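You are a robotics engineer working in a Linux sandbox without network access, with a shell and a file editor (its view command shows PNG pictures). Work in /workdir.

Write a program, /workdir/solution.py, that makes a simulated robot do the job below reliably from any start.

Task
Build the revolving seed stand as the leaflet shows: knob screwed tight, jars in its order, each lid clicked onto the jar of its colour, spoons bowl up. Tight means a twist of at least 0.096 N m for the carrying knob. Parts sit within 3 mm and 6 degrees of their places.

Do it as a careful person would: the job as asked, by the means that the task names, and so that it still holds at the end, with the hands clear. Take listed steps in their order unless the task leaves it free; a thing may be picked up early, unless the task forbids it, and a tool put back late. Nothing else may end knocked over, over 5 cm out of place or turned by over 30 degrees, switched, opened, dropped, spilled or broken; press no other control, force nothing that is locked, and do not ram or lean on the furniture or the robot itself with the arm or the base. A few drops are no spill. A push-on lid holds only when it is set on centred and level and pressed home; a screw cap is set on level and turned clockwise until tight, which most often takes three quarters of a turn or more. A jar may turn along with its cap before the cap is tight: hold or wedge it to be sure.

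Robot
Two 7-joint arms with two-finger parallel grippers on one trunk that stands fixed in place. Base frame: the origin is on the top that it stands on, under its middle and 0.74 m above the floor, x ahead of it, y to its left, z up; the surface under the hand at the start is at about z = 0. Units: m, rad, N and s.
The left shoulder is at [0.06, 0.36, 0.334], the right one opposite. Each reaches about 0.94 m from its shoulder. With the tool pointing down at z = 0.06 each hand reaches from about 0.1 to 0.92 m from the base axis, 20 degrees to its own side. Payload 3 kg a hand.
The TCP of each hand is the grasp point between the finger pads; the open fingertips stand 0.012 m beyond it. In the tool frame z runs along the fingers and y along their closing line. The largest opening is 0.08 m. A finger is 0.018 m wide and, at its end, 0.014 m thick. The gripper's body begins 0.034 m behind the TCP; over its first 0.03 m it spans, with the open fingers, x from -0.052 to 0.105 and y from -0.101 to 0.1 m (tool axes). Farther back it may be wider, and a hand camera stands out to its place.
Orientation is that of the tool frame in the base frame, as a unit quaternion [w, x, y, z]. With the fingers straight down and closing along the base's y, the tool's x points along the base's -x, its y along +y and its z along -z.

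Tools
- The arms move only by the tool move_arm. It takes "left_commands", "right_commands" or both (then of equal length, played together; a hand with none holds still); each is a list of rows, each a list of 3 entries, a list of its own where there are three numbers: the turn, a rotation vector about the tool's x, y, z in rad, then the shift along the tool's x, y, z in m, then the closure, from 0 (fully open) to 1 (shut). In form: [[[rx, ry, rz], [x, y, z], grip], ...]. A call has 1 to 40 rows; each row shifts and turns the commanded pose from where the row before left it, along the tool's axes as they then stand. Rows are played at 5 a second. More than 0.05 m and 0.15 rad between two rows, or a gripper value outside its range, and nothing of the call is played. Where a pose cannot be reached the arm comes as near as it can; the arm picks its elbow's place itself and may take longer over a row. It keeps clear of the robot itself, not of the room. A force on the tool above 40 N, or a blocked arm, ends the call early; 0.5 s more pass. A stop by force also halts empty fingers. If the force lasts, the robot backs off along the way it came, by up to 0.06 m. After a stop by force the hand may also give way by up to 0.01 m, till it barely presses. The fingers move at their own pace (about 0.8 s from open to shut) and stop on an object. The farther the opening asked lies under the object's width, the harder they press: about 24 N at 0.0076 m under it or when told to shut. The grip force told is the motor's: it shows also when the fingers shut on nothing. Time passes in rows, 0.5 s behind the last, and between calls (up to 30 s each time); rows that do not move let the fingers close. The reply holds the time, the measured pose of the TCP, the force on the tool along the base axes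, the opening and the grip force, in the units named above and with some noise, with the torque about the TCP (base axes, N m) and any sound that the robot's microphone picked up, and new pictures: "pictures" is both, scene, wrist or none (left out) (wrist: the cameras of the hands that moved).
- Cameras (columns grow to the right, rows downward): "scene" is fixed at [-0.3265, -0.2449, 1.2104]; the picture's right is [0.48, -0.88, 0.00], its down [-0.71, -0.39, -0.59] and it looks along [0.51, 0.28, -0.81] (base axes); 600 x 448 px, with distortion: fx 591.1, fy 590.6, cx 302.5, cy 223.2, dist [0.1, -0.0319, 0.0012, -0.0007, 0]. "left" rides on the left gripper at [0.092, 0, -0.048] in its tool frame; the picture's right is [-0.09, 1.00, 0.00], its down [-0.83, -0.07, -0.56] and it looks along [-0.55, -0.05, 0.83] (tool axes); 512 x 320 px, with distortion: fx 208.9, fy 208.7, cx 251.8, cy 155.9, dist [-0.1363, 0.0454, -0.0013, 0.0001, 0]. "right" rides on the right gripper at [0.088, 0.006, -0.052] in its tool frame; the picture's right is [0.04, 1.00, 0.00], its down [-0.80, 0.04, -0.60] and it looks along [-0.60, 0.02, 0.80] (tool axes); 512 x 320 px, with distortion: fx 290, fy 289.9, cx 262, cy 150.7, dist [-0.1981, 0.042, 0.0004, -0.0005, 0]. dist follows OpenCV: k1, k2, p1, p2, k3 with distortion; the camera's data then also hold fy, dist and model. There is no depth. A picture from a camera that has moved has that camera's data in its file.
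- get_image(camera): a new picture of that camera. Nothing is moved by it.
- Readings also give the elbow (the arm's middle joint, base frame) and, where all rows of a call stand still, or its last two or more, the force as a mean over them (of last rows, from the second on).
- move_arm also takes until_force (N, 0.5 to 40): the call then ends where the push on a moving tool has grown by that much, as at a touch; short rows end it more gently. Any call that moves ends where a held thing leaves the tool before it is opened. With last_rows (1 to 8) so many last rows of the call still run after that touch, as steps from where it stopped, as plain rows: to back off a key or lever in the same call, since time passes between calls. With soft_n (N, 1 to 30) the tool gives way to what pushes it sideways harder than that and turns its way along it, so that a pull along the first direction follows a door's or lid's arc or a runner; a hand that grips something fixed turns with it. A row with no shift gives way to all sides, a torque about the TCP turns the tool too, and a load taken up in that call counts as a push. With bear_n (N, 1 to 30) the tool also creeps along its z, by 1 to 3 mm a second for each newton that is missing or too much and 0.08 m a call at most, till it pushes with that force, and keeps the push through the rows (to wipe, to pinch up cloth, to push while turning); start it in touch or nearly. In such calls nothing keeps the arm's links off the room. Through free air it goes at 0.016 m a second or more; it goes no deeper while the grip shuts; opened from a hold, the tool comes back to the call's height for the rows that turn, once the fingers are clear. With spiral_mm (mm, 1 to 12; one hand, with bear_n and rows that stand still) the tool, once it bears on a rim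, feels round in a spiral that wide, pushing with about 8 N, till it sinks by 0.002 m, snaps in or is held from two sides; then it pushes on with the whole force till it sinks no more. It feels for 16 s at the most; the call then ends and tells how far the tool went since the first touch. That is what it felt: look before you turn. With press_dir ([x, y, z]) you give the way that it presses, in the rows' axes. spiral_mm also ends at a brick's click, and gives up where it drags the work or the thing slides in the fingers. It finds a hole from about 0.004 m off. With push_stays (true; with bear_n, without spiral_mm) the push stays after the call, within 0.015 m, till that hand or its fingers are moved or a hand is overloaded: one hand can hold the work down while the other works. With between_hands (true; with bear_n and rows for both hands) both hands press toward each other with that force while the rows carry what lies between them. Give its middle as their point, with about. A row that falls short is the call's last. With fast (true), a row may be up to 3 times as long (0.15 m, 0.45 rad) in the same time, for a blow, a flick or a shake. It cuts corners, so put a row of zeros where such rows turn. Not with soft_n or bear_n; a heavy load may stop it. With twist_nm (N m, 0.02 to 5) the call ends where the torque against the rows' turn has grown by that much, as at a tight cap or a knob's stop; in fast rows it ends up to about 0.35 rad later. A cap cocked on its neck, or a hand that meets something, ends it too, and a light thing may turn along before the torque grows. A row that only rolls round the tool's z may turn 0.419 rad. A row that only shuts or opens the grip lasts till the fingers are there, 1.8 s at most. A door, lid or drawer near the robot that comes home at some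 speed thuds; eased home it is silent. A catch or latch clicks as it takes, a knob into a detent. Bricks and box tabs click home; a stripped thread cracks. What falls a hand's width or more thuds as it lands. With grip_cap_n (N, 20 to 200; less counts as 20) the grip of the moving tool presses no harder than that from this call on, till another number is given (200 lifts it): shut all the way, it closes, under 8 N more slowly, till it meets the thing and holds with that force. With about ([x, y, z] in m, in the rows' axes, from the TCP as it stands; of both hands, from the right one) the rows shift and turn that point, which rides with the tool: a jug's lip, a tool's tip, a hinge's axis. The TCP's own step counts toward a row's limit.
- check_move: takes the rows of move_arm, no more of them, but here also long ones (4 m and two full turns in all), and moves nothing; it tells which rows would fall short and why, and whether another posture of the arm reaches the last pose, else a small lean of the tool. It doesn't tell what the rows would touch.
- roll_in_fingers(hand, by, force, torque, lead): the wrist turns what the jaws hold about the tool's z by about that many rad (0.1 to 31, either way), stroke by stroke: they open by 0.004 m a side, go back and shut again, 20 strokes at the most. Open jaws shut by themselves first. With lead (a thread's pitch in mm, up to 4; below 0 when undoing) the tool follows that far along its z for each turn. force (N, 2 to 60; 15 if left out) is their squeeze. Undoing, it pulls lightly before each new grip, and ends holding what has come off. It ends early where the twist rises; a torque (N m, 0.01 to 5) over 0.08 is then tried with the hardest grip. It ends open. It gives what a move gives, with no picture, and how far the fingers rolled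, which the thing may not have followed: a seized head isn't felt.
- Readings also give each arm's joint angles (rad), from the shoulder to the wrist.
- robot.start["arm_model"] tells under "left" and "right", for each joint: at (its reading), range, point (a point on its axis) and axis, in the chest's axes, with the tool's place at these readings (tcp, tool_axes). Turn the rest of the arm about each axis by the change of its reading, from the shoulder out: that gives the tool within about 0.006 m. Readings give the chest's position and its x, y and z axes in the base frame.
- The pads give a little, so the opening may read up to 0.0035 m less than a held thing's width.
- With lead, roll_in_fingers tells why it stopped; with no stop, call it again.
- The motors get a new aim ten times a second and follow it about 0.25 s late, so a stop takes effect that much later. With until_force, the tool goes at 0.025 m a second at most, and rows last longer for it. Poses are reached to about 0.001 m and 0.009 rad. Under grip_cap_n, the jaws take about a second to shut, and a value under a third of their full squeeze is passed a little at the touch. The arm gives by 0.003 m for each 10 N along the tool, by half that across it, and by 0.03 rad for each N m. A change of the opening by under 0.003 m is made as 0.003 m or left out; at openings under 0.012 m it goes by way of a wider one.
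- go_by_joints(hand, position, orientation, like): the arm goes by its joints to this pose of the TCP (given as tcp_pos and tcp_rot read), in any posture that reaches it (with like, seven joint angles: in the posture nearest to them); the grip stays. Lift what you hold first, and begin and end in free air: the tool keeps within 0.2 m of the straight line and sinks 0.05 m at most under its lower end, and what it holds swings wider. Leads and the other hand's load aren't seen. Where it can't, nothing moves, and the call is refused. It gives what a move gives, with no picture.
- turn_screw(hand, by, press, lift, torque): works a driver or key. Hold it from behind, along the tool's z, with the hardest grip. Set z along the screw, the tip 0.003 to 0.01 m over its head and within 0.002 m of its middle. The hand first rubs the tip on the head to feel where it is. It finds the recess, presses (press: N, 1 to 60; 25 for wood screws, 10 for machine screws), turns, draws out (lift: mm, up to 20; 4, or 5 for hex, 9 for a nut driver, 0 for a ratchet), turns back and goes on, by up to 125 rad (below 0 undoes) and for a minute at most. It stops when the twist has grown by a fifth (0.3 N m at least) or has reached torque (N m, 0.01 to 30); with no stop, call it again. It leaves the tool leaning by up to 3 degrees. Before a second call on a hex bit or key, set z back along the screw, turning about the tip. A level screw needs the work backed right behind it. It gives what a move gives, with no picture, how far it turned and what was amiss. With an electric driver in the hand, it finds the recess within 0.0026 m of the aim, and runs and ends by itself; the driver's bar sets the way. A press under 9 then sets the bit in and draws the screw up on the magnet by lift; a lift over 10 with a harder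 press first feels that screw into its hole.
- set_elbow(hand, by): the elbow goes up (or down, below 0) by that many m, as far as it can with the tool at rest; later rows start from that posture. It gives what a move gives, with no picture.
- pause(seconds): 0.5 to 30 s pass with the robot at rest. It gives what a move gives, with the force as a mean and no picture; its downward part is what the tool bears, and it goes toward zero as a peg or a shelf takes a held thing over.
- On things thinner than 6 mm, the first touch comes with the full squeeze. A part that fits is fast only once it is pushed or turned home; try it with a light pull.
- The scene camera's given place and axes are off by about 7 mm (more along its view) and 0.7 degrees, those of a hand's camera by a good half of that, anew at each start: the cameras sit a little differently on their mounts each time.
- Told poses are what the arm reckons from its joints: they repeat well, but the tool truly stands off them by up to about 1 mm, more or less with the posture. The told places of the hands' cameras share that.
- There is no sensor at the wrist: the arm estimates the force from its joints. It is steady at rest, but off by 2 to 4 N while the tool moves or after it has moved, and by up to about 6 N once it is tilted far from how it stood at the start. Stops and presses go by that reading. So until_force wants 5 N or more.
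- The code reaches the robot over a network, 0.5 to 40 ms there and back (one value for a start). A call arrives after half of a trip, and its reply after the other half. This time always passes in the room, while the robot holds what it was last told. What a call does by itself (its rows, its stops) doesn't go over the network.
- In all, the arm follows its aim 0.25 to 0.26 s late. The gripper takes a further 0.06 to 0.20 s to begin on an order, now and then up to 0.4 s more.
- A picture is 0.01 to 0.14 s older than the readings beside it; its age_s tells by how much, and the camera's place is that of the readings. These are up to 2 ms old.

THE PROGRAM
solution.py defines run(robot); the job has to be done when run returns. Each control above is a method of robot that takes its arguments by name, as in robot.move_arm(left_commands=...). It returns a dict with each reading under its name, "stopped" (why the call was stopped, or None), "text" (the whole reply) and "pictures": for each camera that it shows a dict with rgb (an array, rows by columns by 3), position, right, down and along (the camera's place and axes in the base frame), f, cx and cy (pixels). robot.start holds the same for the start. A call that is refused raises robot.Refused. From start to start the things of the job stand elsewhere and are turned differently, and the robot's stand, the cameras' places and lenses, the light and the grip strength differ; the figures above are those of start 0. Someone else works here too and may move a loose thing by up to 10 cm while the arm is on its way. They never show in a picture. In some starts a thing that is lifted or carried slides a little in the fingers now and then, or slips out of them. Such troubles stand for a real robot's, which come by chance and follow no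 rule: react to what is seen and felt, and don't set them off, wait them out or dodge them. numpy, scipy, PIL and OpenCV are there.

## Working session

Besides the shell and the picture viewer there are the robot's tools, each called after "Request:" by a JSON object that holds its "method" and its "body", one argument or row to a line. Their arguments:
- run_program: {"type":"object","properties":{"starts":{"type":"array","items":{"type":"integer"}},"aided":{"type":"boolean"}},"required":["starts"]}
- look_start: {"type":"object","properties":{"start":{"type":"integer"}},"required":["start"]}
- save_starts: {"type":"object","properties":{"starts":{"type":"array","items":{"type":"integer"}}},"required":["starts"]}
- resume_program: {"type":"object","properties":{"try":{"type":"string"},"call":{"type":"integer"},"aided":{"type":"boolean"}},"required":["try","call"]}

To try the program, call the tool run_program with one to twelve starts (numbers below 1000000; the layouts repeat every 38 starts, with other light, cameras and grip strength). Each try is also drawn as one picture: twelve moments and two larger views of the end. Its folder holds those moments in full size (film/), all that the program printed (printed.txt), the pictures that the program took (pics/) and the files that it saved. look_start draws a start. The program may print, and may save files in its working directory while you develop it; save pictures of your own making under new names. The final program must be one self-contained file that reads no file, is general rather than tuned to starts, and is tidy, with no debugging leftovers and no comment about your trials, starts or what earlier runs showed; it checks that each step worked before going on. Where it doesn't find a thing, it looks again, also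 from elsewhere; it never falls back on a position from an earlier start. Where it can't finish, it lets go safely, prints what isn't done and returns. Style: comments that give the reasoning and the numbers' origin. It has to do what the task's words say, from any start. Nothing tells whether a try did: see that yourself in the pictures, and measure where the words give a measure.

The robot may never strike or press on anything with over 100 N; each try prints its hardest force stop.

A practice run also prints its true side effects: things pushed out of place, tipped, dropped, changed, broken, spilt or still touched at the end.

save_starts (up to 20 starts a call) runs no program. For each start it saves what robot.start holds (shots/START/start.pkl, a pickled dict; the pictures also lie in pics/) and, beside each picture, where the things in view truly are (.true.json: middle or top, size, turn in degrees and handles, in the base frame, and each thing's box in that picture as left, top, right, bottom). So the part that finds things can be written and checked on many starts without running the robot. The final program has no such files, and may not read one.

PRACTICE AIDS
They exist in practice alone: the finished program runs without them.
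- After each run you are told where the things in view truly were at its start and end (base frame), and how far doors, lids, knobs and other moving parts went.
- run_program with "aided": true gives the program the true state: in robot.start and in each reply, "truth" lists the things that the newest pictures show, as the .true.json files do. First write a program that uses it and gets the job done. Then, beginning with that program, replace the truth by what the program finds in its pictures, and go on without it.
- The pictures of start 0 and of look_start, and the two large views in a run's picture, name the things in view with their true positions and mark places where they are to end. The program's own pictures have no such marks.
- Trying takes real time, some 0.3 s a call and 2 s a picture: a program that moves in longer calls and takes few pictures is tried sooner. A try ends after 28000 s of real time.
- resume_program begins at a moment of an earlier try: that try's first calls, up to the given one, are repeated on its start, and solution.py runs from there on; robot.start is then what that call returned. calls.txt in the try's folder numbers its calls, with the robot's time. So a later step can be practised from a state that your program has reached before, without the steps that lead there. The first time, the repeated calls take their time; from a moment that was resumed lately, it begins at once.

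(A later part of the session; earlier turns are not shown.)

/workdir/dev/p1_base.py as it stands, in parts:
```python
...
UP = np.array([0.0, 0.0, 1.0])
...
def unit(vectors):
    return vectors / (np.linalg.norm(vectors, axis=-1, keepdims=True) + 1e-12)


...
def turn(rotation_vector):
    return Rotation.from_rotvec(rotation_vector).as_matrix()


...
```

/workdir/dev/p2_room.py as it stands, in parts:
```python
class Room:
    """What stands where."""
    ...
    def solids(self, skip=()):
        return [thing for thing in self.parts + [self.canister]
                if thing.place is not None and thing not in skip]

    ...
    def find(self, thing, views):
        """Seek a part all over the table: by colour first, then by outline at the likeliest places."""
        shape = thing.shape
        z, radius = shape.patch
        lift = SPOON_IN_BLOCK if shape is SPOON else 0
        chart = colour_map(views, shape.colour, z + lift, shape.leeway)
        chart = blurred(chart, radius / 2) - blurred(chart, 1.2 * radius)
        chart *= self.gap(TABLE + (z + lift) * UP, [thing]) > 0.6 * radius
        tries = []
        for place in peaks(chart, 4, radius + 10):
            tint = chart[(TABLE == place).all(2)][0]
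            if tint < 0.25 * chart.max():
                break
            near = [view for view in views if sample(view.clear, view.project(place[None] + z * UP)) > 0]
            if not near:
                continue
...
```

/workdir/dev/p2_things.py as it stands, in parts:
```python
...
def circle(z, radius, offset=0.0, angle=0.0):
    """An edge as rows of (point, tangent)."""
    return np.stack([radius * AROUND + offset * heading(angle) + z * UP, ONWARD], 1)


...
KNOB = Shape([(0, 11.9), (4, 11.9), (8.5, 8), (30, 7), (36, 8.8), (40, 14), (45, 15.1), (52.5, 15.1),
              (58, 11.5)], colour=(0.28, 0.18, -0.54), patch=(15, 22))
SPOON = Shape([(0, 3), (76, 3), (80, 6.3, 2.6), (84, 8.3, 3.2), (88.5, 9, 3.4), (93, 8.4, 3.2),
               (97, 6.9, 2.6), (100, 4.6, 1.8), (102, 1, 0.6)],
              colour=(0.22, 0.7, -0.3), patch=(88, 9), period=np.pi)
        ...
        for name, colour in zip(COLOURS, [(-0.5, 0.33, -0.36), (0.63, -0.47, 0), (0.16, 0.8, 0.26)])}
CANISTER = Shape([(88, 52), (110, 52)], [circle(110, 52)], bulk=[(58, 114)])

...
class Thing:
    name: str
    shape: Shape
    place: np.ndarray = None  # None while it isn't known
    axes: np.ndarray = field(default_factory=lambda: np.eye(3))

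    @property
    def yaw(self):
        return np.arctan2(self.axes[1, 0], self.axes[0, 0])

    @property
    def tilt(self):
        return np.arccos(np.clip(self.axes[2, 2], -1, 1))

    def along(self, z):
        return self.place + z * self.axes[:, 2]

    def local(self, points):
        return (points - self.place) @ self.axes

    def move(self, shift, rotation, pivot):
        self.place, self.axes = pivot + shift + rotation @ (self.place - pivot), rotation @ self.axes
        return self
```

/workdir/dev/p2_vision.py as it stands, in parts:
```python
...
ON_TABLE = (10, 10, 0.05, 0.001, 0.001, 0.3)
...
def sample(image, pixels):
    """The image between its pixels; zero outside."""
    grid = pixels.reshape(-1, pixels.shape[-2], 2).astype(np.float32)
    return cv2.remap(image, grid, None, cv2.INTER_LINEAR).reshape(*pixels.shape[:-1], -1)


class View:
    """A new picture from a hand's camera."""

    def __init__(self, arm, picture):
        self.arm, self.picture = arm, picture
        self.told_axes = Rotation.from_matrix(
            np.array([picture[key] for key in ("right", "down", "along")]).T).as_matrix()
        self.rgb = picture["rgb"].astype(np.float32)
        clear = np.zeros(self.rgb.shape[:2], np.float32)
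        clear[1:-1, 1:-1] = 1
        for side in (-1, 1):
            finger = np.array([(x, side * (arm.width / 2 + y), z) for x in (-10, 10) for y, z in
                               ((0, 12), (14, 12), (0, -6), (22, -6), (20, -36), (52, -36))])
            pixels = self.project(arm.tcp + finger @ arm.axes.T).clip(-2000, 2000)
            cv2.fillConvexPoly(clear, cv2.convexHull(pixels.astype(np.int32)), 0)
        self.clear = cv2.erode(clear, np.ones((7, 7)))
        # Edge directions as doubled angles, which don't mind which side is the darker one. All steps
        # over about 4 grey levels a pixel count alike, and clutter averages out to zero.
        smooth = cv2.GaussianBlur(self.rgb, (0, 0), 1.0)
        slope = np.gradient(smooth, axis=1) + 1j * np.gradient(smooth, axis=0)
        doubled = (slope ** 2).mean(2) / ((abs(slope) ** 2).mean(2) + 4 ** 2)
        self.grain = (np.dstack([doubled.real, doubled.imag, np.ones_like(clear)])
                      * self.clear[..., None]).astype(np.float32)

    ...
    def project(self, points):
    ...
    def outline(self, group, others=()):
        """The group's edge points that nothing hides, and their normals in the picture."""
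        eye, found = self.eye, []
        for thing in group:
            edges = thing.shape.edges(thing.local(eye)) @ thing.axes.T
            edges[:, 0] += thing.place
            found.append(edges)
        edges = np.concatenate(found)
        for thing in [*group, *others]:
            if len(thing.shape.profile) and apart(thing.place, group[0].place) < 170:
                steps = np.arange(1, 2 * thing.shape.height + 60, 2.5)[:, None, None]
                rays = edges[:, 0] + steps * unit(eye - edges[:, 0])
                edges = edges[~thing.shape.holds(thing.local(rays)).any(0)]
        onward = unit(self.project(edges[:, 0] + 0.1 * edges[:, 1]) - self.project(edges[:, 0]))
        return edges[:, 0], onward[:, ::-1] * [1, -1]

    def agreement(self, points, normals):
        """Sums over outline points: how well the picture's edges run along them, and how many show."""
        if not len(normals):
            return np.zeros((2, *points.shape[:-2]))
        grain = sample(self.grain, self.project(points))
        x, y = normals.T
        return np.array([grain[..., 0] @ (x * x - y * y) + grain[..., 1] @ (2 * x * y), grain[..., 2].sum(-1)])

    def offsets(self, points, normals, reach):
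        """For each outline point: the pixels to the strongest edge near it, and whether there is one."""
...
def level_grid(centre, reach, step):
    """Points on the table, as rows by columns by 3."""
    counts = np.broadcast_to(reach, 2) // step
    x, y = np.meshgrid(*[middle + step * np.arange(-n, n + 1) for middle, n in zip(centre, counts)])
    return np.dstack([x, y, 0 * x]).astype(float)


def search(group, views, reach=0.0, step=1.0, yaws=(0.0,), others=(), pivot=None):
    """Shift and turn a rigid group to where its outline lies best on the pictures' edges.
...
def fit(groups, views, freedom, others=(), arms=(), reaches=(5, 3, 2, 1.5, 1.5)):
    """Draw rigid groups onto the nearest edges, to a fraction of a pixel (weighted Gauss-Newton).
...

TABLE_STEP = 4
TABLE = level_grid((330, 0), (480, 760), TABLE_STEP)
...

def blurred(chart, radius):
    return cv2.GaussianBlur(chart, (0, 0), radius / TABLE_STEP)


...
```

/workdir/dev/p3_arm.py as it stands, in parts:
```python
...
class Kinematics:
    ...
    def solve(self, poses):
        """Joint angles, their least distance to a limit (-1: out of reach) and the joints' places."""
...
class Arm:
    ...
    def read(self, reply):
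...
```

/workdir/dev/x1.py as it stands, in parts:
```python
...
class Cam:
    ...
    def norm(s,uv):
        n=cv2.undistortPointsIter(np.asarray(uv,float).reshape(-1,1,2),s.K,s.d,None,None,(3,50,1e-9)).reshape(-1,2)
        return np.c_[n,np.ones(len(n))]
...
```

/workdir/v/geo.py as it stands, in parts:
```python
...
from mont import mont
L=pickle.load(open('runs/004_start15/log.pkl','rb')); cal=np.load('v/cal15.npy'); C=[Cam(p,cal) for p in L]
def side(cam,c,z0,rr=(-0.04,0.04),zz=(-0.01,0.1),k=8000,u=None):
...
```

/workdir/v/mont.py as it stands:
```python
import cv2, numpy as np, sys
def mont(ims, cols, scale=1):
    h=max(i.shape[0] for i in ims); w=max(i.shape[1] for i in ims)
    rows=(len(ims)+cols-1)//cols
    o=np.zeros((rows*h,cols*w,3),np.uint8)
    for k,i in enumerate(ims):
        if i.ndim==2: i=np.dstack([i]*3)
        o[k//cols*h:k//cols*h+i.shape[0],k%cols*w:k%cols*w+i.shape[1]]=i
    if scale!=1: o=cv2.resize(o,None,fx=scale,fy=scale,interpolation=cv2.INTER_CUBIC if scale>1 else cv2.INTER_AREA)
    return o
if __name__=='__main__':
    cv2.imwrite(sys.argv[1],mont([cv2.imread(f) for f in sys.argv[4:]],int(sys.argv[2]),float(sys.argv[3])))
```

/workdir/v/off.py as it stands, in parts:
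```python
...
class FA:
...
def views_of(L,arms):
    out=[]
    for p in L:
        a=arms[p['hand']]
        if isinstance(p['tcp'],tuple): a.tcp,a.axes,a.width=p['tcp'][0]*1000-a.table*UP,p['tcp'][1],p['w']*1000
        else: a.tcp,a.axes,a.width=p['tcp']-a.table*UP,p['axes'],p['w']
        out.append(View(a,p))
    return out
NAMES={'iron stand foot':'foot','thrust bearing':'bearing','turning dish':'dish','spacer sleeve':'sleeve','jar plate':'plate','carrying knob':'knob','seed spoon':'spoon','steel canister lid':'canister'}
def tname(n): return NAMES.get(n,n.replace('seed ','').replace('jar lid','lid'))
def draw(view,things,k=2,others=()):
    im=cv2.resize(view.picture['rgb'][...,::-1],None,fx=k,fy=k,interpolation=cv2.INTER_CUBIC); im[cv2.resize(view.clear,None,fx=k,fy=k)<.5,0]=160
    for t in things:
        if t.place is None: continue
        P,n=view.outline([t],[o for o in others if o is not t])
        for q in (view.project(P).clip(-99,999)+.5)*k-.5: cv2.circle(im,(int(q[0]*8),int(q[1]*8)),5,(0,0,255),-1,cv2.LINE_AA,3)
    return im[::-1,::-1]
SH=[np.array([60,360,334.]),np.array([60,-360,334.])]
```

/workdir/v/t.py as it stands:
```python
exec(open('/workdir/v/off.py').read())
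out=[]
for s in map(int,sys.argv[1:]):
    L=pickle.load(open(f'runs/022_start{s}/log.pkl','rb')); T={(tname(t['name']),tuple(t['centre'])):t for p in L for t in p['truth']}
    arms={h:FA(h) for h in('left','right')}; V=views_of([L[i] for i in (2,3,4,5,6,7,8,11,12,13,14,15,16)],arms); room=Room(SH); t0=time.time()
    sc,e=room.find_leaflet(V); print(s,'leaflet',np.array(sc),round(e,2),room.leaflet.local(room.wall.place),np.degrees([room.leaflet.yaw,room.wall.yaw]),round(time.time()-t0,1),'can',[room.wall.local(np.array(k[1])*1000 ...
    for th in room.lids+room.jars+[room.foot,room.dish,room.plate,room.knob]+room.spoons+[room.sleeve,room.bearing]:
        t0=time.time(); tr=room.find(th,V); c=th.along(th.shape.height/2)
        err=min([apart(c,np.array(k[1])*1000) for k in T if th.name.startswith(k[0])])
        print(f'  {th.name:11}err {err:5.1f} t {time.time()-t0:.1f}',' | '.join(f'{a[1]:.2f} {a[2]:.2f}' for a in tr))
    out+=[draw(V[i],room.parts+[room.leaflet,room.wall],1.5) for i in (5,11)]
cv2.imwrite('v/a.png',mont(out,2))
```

View /workdir/v/a.png

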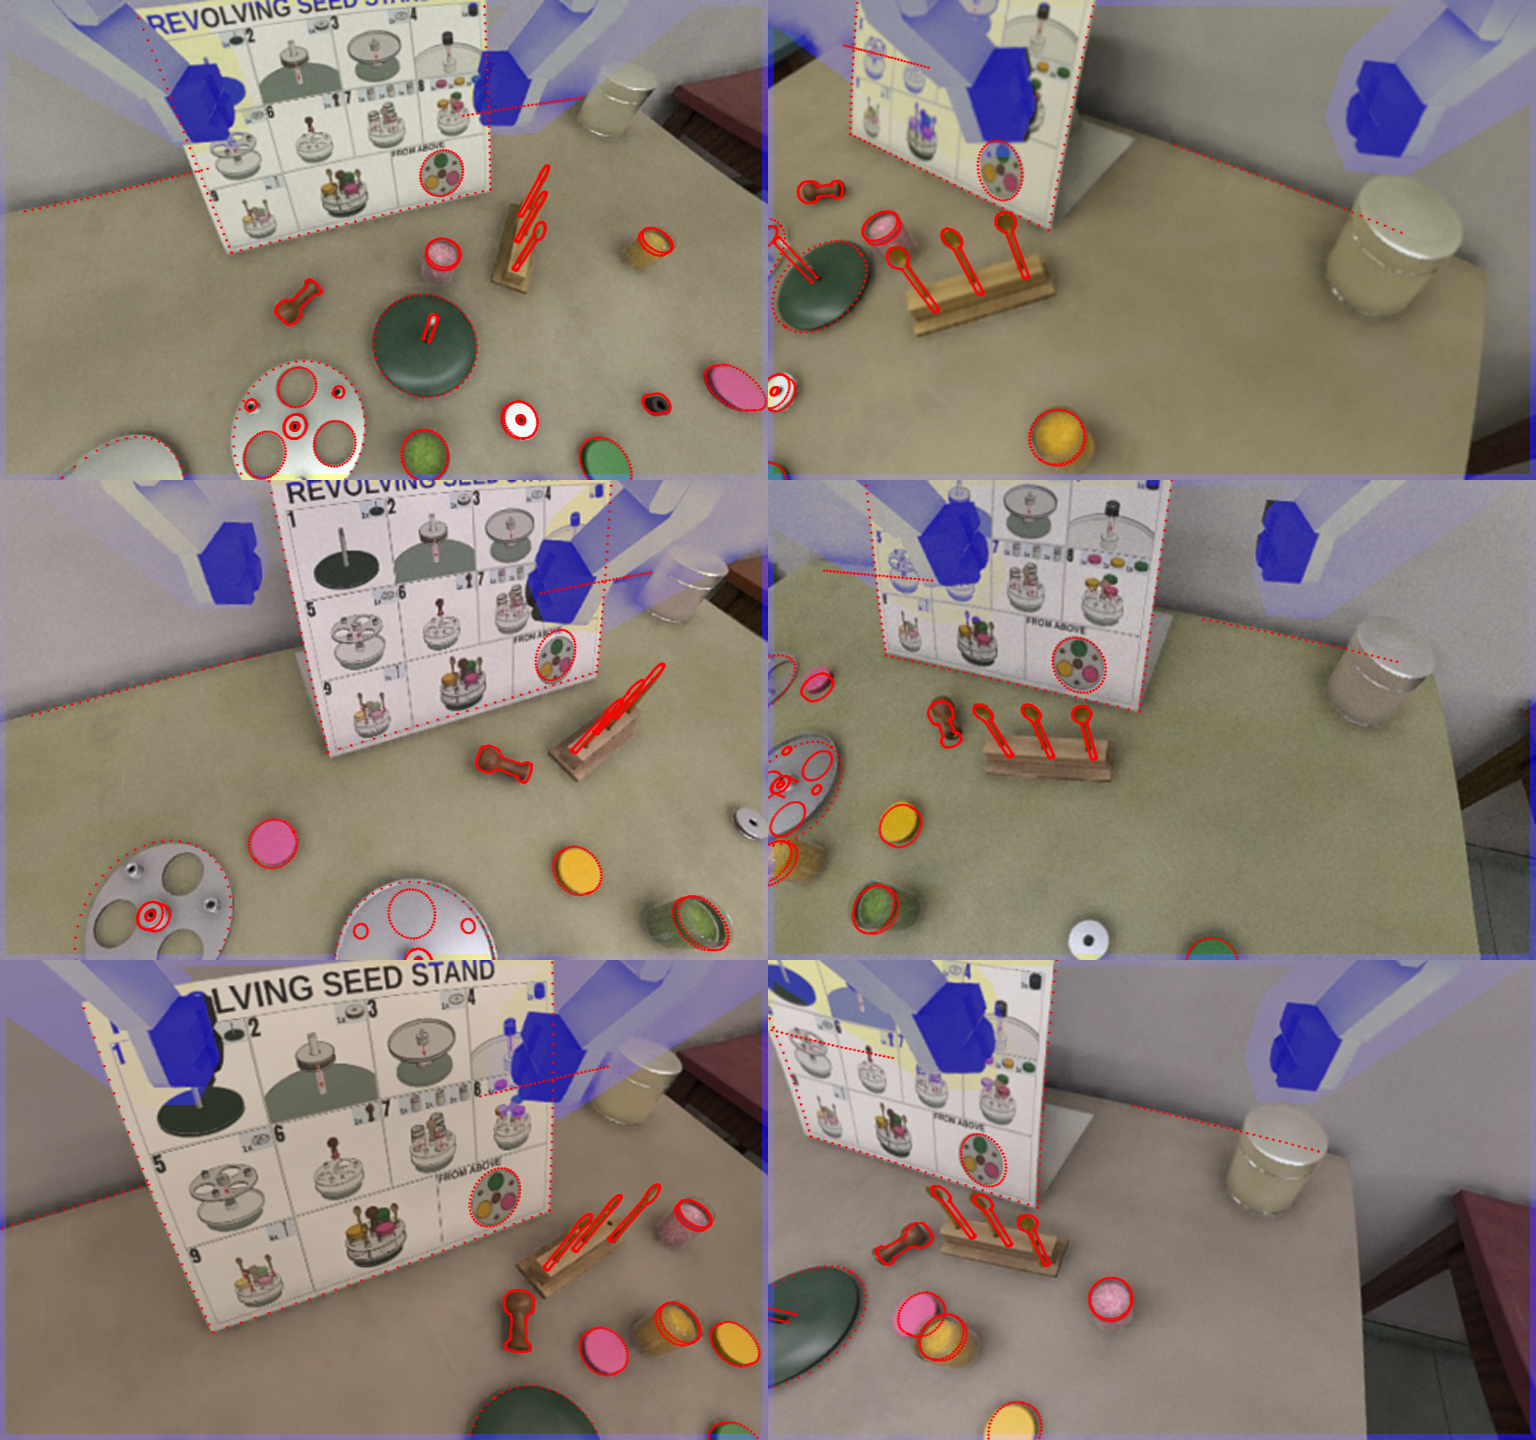

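```bash
cd /workdir && python3 - <<'E'
s=open('dev/p2_vision.py').read()
a=s.index("        # Edge directions as doubled"); b=s.index("    @property\n    def eye")
s=s[:a]+"        self.grain = grain(self.rgb, self.clear)\n\n"+s[b:]
s=s.replace('''class View:
''','''def grain(rgb, clear):
    """Each pixel's edge direction, and whether the pixel is clear.

    The angle is doubled, so that it doesn't matter which side is the darker one. All steps over
    about 4 grey levels a pixel count alike, and clutter averages out to zero.
    """
    smooth = cv2.GaussianBlur(rgb, (0, 0), 0.9)
    x, y = np.gradient(smooth, axis=1), np.gradient(smooth, axis=0)
    xx, xy, yy = (cv2.transform(product, np.ones((1, 3)) / 3) for product in (x * x, x * y, y * y))
    scale = clear / (xx + yy + 4 ** 2)
    return np.dstack([(xx - yy) * scale, 2 * xy * scale, clear])


class View:
''')
s=s.replace("""        grain = sample(self.grain, self.project(points))
        x, y = normals.T
        return np.array([grain[..., 0] @ (x * x - y * y) + grain[..., 1] @ (2 * x * y), grain[..., 2].sum(-1)])""","""        cosine, sine, clear = np.moveaxis(sample(self.grain, self.project(points)), -1, 0)
        x, y = normals.T
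        return np.array([cosine @ (x * x - y * y) + sine @ (2 * x * y), clear.sum(-1)])""")
s=s.replace("(0, 12), (14, 12), (0, -6), (22, -6)","(0, 12), (14, 12), (0, -13), (22, -6)")
s=s.replace("""        edges = np.concatenate(found)
""","""        edges = np.concatenate(found)
        cells = (self.project(edges[:, 0]) / 2).round() @ [1, 1000]  # one point in two pixels will do
        edges = edges[np.unique(cells, return_index=True)[1]]
""")
s=s.replace("TABLE_STEP = 4","TABLE_STEP = 3")
s=s.replace('''def blurred(''','''def ring_map(views, z, radius):
    """How well a level circle about each place lies on edges, in all views that show it."""
    total = 0
    for view in views:
        pixels = view.project(TABLE + z * UP)
        total += grain(sample(view.rgb, pixels), cv2.erode(sample(view.clear, pixels), None))
    x, y, _ = cv2.split(level_grid((0, 0), radius + 6, TABLE_STEP))
    ring, doubled = np.exp(-((np.hypot(x, y) - radius) / 3) ** 2), 2 * np.arctan2(y, x)
    cosine, sine, count = (cv2.filter2D(layer, -1, kernel * ring / ring.sum()) for layer, kernel
                           in zip(cv2.split(total), (np.cos(doubled), np.sin(doubled), 1)))
    return np.maximum(cosine + sine, 0) / (count + 1)


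def blurred(''')
open('dev/p2_vision.py','w').write(s)
s=open('dev/p2_room.py').read()
s=s.replace("""        chart = blurred(chart, radius / 2) - blurred(chart, 1.2 * radius)
""","""        if shape in (KNOB, SPOON):
            chart = blurred(chart, radius / 2) - blurred(chart, 1.2 * radius)
        else:
            chart = blurred(chart, radius / 2) * ring_map(views, z, radius)
""")
open('dev/p2_room.py','w').write(s)
s=open('dev/p2_things.py').read()
s=s.replace("[circle(110, 52)], bulk","[circle(110, 52)], (-0.04, -0.06, 0.1), (108, 52), leeway=0.7, bulk")
open('dev/p2_things.py','w').write(s)
s=open('v/t.py').read()
s=s.replace("[room.foot,room.dish,room.plate,room.knob]+room.spoons+[room.sleeve,room.bearing]:","[room.foot,room.plate,room.dish,room.knob]+room.spoons+[room.sleeve,room.bearing,room.canister]:\n        if th is room.plate: t0=time.time(); fit([[t] for t in room.solids()+[room.leaflet]],V,ON_TABLE,room.solids(),list(arms.values()),(8,6,4,3,2)); print('  cal',[a.mount*[1,1,1,1e3,1e3,1e3] for a in arms.values()],time.time()-t0)")
s=s.replace("if th.name.startswith(k[0])])","if th.name.startswith(k[0])]+[999])")
open('v/t.py','w').write(s)
E
export OMP_NUM_THREADS=1 OPENBLAS_NUM_THREADS=1; python3 v/t.py 22 4 > /tmp/o1 & python3 v/t.py 3 7 37; wait; cat /tmp/o1
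```

```text
3 leaflet [0.58 0.42 0.09 0.11] 0.33 [230. 125.   0.] [9.39 6.58] 6.2 can [array([-113.7 , -540.52,   99.2 ])]
  green lid  err   5.5 t 0.4 0.64 0.28
  pink lid   err   5.9 t 0.4 0.61 0.30
  yellow lid err   7.7 t 0.4 0.76 0.38
  green jar  err   6.1 t 0.4 0.58 0.26
  pink jar   err   4.7 t 0.4 0.53 0.25
  yellow jar err   8.0 t 0.4 0.56 0.30 | 0.16 0.08
  foot       err   6.4 t 0.4 0.59 0.25
  cal [array([-1.41, -7.22,  5.2 , -0.92,  1.16,  0.17]), array([ 0.75, -1.63, -0.5 , -5.84,  3.86,  2.99])] 0.6248419284820557
  plate      err   0.7 t 2.3 0.72 0.28 | 0.28 0.27 | 0.12 0.08 | 0.07 0.07
  dish       err   1.2 t 0.5 0.59 0.26 | 0.14 0.08 | 0.10 0.07 | 0.08 0.07
  knob       err   2.9 t 0.9 0.63 0.24 | 0.38 0.23 | 0.14 0.21 | 0.13 0.18
  spoon 1    err   2.0 t 0.7 0.49 0.19 | 0.48 0.20 | 0.45 0.18 | 0.01 0.05
  spoon 2    err   2.0 t 0.6 0.48 0.20 | 0.45 0.18 | 0.01 0.05
  spoon 3    err   0.6 t 0.5 0.45 0.18 | 0.01 0.05 | 0.01 0.05
  sleeve     err   1.8 t 0.4 0.87 0.22 | 0.17 0.10 | 0.17 0.08 | 0.13 0.10
  bearing    err   0.8 t 0.4 0.77 0.38 | 0.23 0.13
  canister   err   2.8 t 0.6 0.39 0.07 | 0.38 0.06 | 0.21 0.07 | 0.20 0.08
7 leaflet [0.53 0.37 0.17 0.18] 0.55 [195.14 116.     0.01] [-14.48 -13.68] 6.2 can [array([-116.33, -508.84,   97.81])]
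  green lid  err   4.5 t 0.3 0.78 0.39
  pink lid   err   5.5 t 0.4 0.65 0.37
  yellow lid err   6.4 t 0.3 0.75 0.32
  green jar  err   3.7 t 0.4 0.57 0.17
  pink jar   err   1.6 t 0.4 0.52 0.24
  yellow jar err   6.2 t 0.4 0.63 0.26 | 0.47 0.07 | 0.26 0.08
  foot       err   3.8 t 0.4 0.52 0.34
  cal [array([ 3.32, -3.57, -0.23,  2.6 ,  2.32, -4.45]), array([ 0.74, -0.76,  8.24,  0.2 ,  2.46, -0.9 ])] 0.5899441242218018
  plate      err   1.3 t 1.8 0.73 0.36 | 0.23 0.32
  dish       err   0.2 t 0.4 0.60 0.33
  knob       err   0.4 t 1.1 0.76 0.25 | 0.45 0.21 | 0.21 0.08 | 0.18 0.08
  spoon 1    err   0.5 t 0.6 0.55 0.20 | 0.52 0.22 | 0.49 0.20 | 0.15 0.11
  spoon 2    err   1.4 t 0.6 0.52 0.22 | 0.49 0.20 | 0.15 0.11 | 0.03 0.06
  spoon 3    err   1.4 t 0.5 0.49 0.20 | 0.33 0.06 | 0.15 0.11 | 0.03 0.06
  sleeve     err   0.3 t 0.4 0.87 0.26 | 0.29 0.10 | 0.30 0.08 | 0.14 0.08
  bearing    err   0.2 t 0.4 0.83 0.37 | 0.30 0.10
  canister   err   1.3 t 0.4 0.41 0.23 | 0.20 0.12 | 0.17 0.12 | 0.17 0.11
37 leaflet [0.6  0.31 0.19 0.12] 0.39 [227.03 124.58   0.  ] [-7.99 -8.39] 6.0 can [array([ -98.38, -512.34,   93.98])]
  green lid  err   4.0 t 0.3 0.70 0.31
  pink lid   err   3.3 t 0.3 0.57 0.30
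  yellow lid err   3.2 t 0.3 0.63 0.30
  green jar  err   3.7 t 0.3 0.44 0.18
  pink jar   err   1.9 t 0.4 0.45 0.22
  yellow jar err   5.5 t 0.4 0.51 0.23 | 0.12 0.08
  foot       err   3.1 t 0.4 0.48 0.33
  cal [array([ 2.13,  3.66,  0.09, -0.26, -0.46,  2.74]), array([ 3.42, -3.65, -0.54,  5.89, -2.76, -4.76])] 0.5625138282775879
  plate      err   0.4 t 2.0 0.53 0.28 | 0.32 0.43 | 0.07 0.13
  dish       err   0.3 t 0.4 0.62 0.42 | 0.09 0.14 | 0.08 0.11
  knob       err   0.6 t 1.0 0.77 0.28 | 0.34 0.18 | 0.26 0.17 | 0.19 0.19
  spoon 1    err   0.8 t 0.7 0.55 0.18 | 0.51 0.17 | 0.51 0.16 | 0.03 0.05
  spoon 2    err   0.7 t 0.7 0.51 0.17 | 0.51 0.16 | 0.18 0.05 | 0.03 0.05
  spoon 3    err   0.1 t 0.7 0.51 0.16 | 0.18 0.05 | 0.10 0.04 | 0.03 0.05
  sleeve     err   1.0 t 0.4 0.78 0.24 | 0.27 0.09 | 0.27 0.07 | 0.17 0.07
  bearing    err   1.2 t 0.4 0.54 0.18 | 0.20 0.14 | 0.20 0.12 | 0.14 0.10
  canister   err   4.9 t 0.4 0.40 0.22 | 0.20 0.11 | 0.22 0.08 | 0.19 0.09
22 leaflet [0.63 0.29 0.09 0.11] 0.45 [176.08 127.91  -0.  ] [3.08 3.89] 6.3 can [array([ -94.72, -505.05,   92.25])]
  green lid  err   5.3 t 0.4 0.59 0.28
  pink lid   err   4.6 t 0.4 0.65 0.43
  yellow lid err   3.9 t 0.4 0.73 0.37
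  green jar  err   4.7 t 0.3 0.57 0.24
  pink jar   err   4.6 t 0.4 0.60 0.26
  yellow jar err   3.9 t 0.4 0.47 0.24
  foot       err   2.1 t 0.4 0.54 0.17
  cal [array([-1.74,  4.1 , -7.38, -3.19,  4.19,  3.07]), array([-2.17, -2.08, -0.05,  3.63, -1.37, -8.53])] 0.6437387466430664
  plate      err   0.8 t 2.0 0.73 0.34 | 0.25 0.39
  dish       err   1.3 t 0.4 0.59 0.38
  knob       err   1.1 t 1.0 0.67 0.23 | 0.65 0.19 | 0.19 0.08 | 0.12 0.17
  spoon 1    err   0.6 t 0.6 0.52 0.21 | 0.50 0.23 | 0.50 0.22
  spoon 2    err   0.5 t 0.5 0.50 0.23 | 0.50 0.22
  spoon 3    err   0.8 t 0.4 0.50 0.22
  sleeve     err   0.8 t 0.4 0.83 0.14 | 0.22 0.06 | 0.16 0.07 | 0.14 0.05
  bearing    err   0.9 t 0.4 0.79 0.36 | 0.13 0.09
  canister   err   4.2 t 0.5 0.43 0.12 | 0.21 0.09 | 0.20 0.07 | 0.16 0.07
4 leaflet [0.73 0.36 0.11 0.09] 0.37 [212.02 125.91   0.  ] [2.91 4.52] 6.1 can [array([-101.15, -482.65,   94.77])]
  green lid  err   6.4 t 0.3 0.68 0.26
  pink lid   err   5.2 t 0.3 0.65 0.42
  yellow lid err   6.4 t 0.4 0.75 0.38
  green jar  err   7.2 t 0.4 0.58 0.18
  pink jar   err   5.0 t 0.4 0.51 0.25
  yellow jar err   5.0 t 0.4 0.50 0.26
  foot       err   5.1 t 0.4 0.57 0.35
  cal [array([ 4.65,  0.05,  0.88, -1.02,  3.04, -4.24]), array([ 3.48,  4.03,  8.21, -1.88, -2.07, -5.88])] 0.6756007671356201
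  plate      err   1.0 t 1.5 0.75 0.39 | 0.27 0.34
  dish       err   1.1 t 0.4 0.60 0.33
  knob       err   0.0 t 1.0 0.64 0.28 | 0.26 0.20 | 0.17 0.08
  spoon 1    err   0.6 t 0.6 0.66 0.24 | 0.53 0.23 | 0.49 0.24
  spoon 2    err   0.3 t 0.5 0.53 0.23 | 0.49 0.24
  spoon 3    err   0.2 t 0.3 0.49 0.24
  sleeve     err   0.7 t 0.4 0.80 0.27
  bearing    err   0.5 t 0.4 0.79 0.44 | 0.28 0.12
  canister   err   2.6 t 0.4 0.49 0.41 | 0.33 0.13 | 0.18 0.11 | 0.11 0.11
```

```bash
cd /workdir && cp v/t.py v/t_find.py && cat > v/t_fine.py <<'E'
exec(open('/workdir/v/off.py').read())
import collections
L=pickle.load(open('runs/004_start15/log.pkl','rb'))[3:]
T={tname(t['name']):t for p in L for t in p['truth']}
a=FA('left',-5.8); a.mount=np.array([-0.35,1.2,-7.1,-.0019,-.0043,.001]); V=views_of(L,{'left':a}); room=Room(SH)
sp=sorted({tuple(t['centre']):t for p in L for t in p['truth'] if t['name']=='seed spoon'}.items())
for th in room.parts:
    t=sp[int(th.name[-1])-1][1] if th.shape is SPOON else T[th.name]; c=np.r_[t['centre'][:2],0]*1000; th.place=c.copy(); per=th.shape.period
    if th.shape is KNOB: th.axes=turn([0,np.radians(86),0]); th.place=c+[-29,0,11.9]; per=6.3
    if th.shape is SPOON: th.place[2]=8
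    search([th],V[24:] if th.shape is FOOT else V,3,1,np.arange(0,per+.01,.1),pivot=c)
G=[[t] for t in room.parts if t.shape not in(SPOON,FOOT)]
fit(G,V,ON_TABLE,room.parts,[a]); print(a.mount*[1,1,1,1e3,1e3,1e3]); fit([[room.foot]],V[24:],ON_TABLE,room.parts); fit([[t] for t in room.spoons],V,IN_SEAT,room.parts)
out=[]
for th in room.parts:
    W=[v for v in (V[24:] if th.shape is FOOT else V) if np.linalg.norm(v.eye-th.place)<(330 if th.shape is FOOT else 270) and sample(v.clear,v.project(th.along(th.shape.height/2)[None]))>0]
    if not W: continue
    R=collections.defaultdict(list); E=[]
    for v in W:
        oth=[o for o in room.parts if o is not th]; P,n=v.outline([th],oth); off,ok=v.offsets(P,n,2); q=th.local(P); rad=unit(q*[1,1,0])@th.axes.T
        gr=((v.project(P+.01*rad)-v.project(P))*n).sum(1)/.01; gz=((v.project(P+.01*th.axes[:,2])-v.project(P))*n).sum(1)/.01
        for k in np.where(ok)[0]: R[(round(q[k,2],1),round(np.hypot(*q[k,:2]),1))].append((gr[k],gz[k],off[k]))
        t2=replace(th).move(np.array([4.,-3,0]),np.eye(3),0); search([t2],[v],10,1,others=oth); fit([[t2]],[v],IN_SEAT if th.shape is SPOON else ON_TABLE,oth); E.append(np.r_[(t2.along(70*(th.shape is SPOON))-th.along(70*(th.shape is SPOON)))[:2],search([t2],[v],others=oth)])
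    E=np.array(E); print(th.name,len(W),'rms',np.sqrt((E[:,:2]**2).mean(0)),'max',abs(E[:,:2]).max().round(2),'score',E[:,2].min().round(2),E[:,2].mean().round(2),' '.join(f'{k[0]},{k[1]}:n{len(x)}{np.linalg.solve(x[:,:2].T@x[:,:2]+5*np.eye(2),x[:,:2].T@x[:,2])[::-1]}' for k,x in ((k,np.array(x)) for k,x in sorted(R.items())) if len(x)>8*len(W)))
    v=W[len(W)//2]; k=3; im=draw(v,[th],k,room.parts)[::-1,::-1]; u=v.project(th.along(th.shape.height/2))*k; h=int(min(480,max(th.shape.radius,th.shape.height/2)*1.3*k*300/np.linalg.norm(v.eye-th.along(th.shape.height/2))))
    out.append(cv2.resize(cv2.getRectSubPix(im.copy(),(2*h,2*h),tuple(u)),(400,400),interpolation=cv2.INTER_AREA)[::-1,::-1])
cv2.imwrite('v/a.png',mont(out[:12],4))
E
python3 v/t_fine.py
```

```text
Traceback (most recent call last):
  File "/workdir/v/t_fine.py", line 5, in <module>
    a=FA('left',-5.8); a.mount=np.array([-0.35,1.2,-7.1,-.0019,-.0043,.001]); V=views_of(L,{'left':a}); room=Room(SH)
                                                                                ~~~~~~~~^^^^^^^^^^^^^^
  File "<string>", line 12, in views_of
KeyError: 'w'
```

View /workdir/v/a.png

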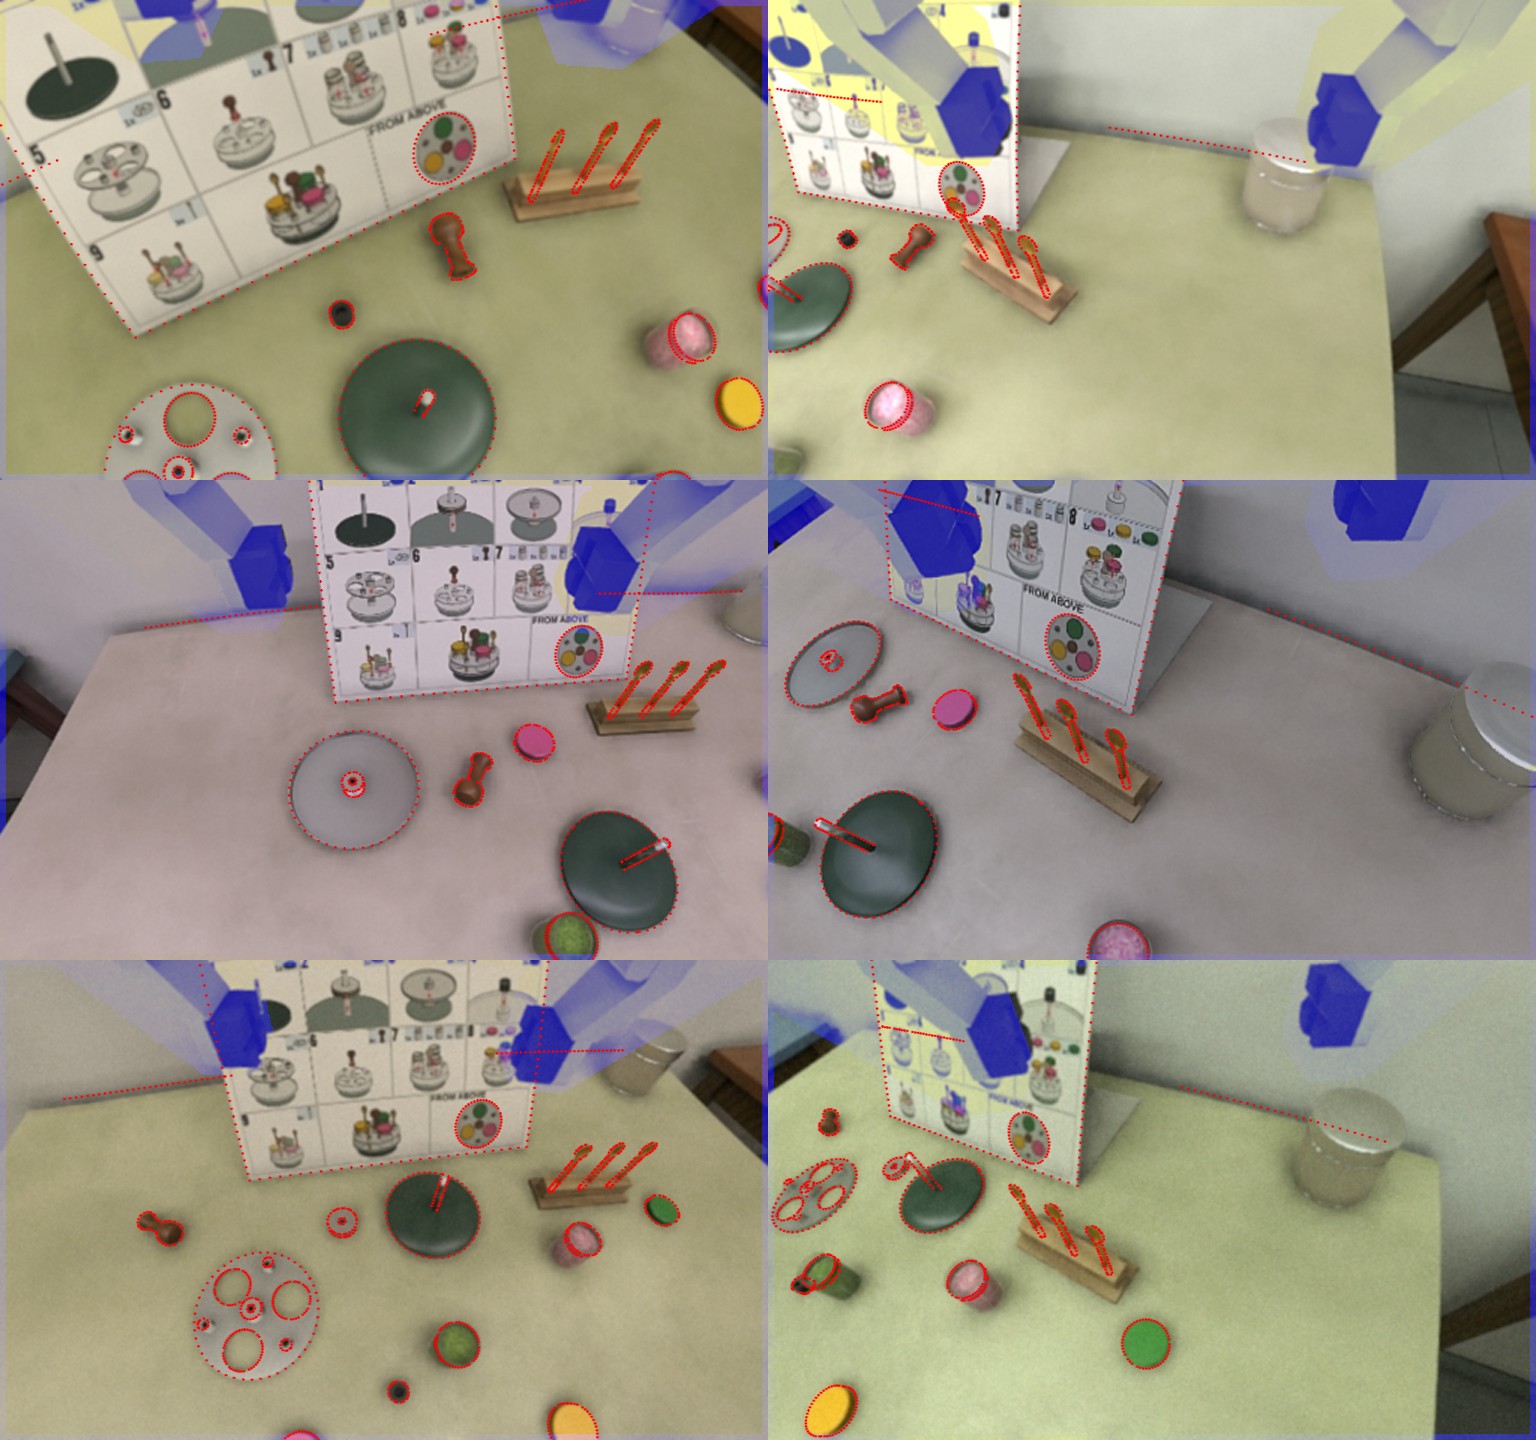

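```bash
cd /workdir && sed -i "s/p\['tcp'\]\[1\],p\['w'\]\*1000/p['tcp'][1],p.get('w',.08)*1000/" v/off.py && export OMP_NUM_THREADS=1 OPENBLAS_NUM_THREADS=1 && python3 v/t_fine.py
```

```text
[-1.11  1.44 -7.22  0.09  1.37 -4.63]
foot 7 rms [0.23 0.23] max 0.49 score 0.55 0.67 3.4,61.7:n60[-0.24  0.06] 10.8,61.9:n195[-0.37  0.1 ]
bearing 9 rms [0.37 0.09] max 0.66 score 0.58 0.67 0.5,18.6:n189[-0.26 -0.49] 9.6,4.4:n213[-0.19 -0.02] 10.0,18.6:n429[-0.03  0.32]
dish 9 rms [0.35 0.5 ] max 0.97 score 0.54 0.59 3.0,11.8:n184[ 0.08 -0.12] 10.0,72.6:n329[-0.43  0.29] 17.8,4.2:n227[-0.08 -0.04] 17.8,11.8:n415[-0.34 -0.05]
sleeve 9 rms [0.38 0.23] max 1.0 score 0.56 0.66 0.5,9.9:n168[ 0.42 -0.04] 15.0,9.9:n194[0.05 0.06]
plate 8 rms [0.14 0.22] max 0.4 score 0.7 0.73 3.4,72.0:n282[0.08 0.16] 19.6,4.2:n213[-0.05 -0.03] 19.6,11.7:n370[-0.19 -0.01]
knob 6 rms [0.18 0.56] max 0.84 score 0.52 0.56 0.0,11.9:n131[ 0.22 -0.28] 40.0,14.0:n56[-0.23 -0.39] 58.0,11.5:n78[-0.65  0.26]
green jar 5 rms [0.12 0.28] max 0.51 score 0.35 0.54 44.1,20.9:n84[0.38 0.04] 51.6,21.1:n187[0.04 0.09]
pink jar 4 rms [0.13 0.36] max 0.7 score 0.46 0.54 44.1,20.9:n79[-0.03  0.08] 51.6,21.1:n179[-0.23  0.06]
pink lid 1 rms [0.16 0.12] max 0.16 score 0.67 0.67 0.8,23.5:n22[-0.19 -0.29] 11.1,23.5:n26[ 0.16 -0.33]
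yellow lid 6 rms [0.47 0.43] max 0.9 score 0.59 0.61 0.8,23.5:n117[-0.28 -0.55] 11.1,23.5:n136[ 0.5  -0.26]
spoon 1 6 rms [5.35 6.55] max 12.91 score 0.38 0.5 
spoon 2 6 rms [0.76 1.45] max 2.82 score 0.46 0.52 
spoon 3 7 rms [7.9 5.4] max 15.13 score 0.27 0.46 
```

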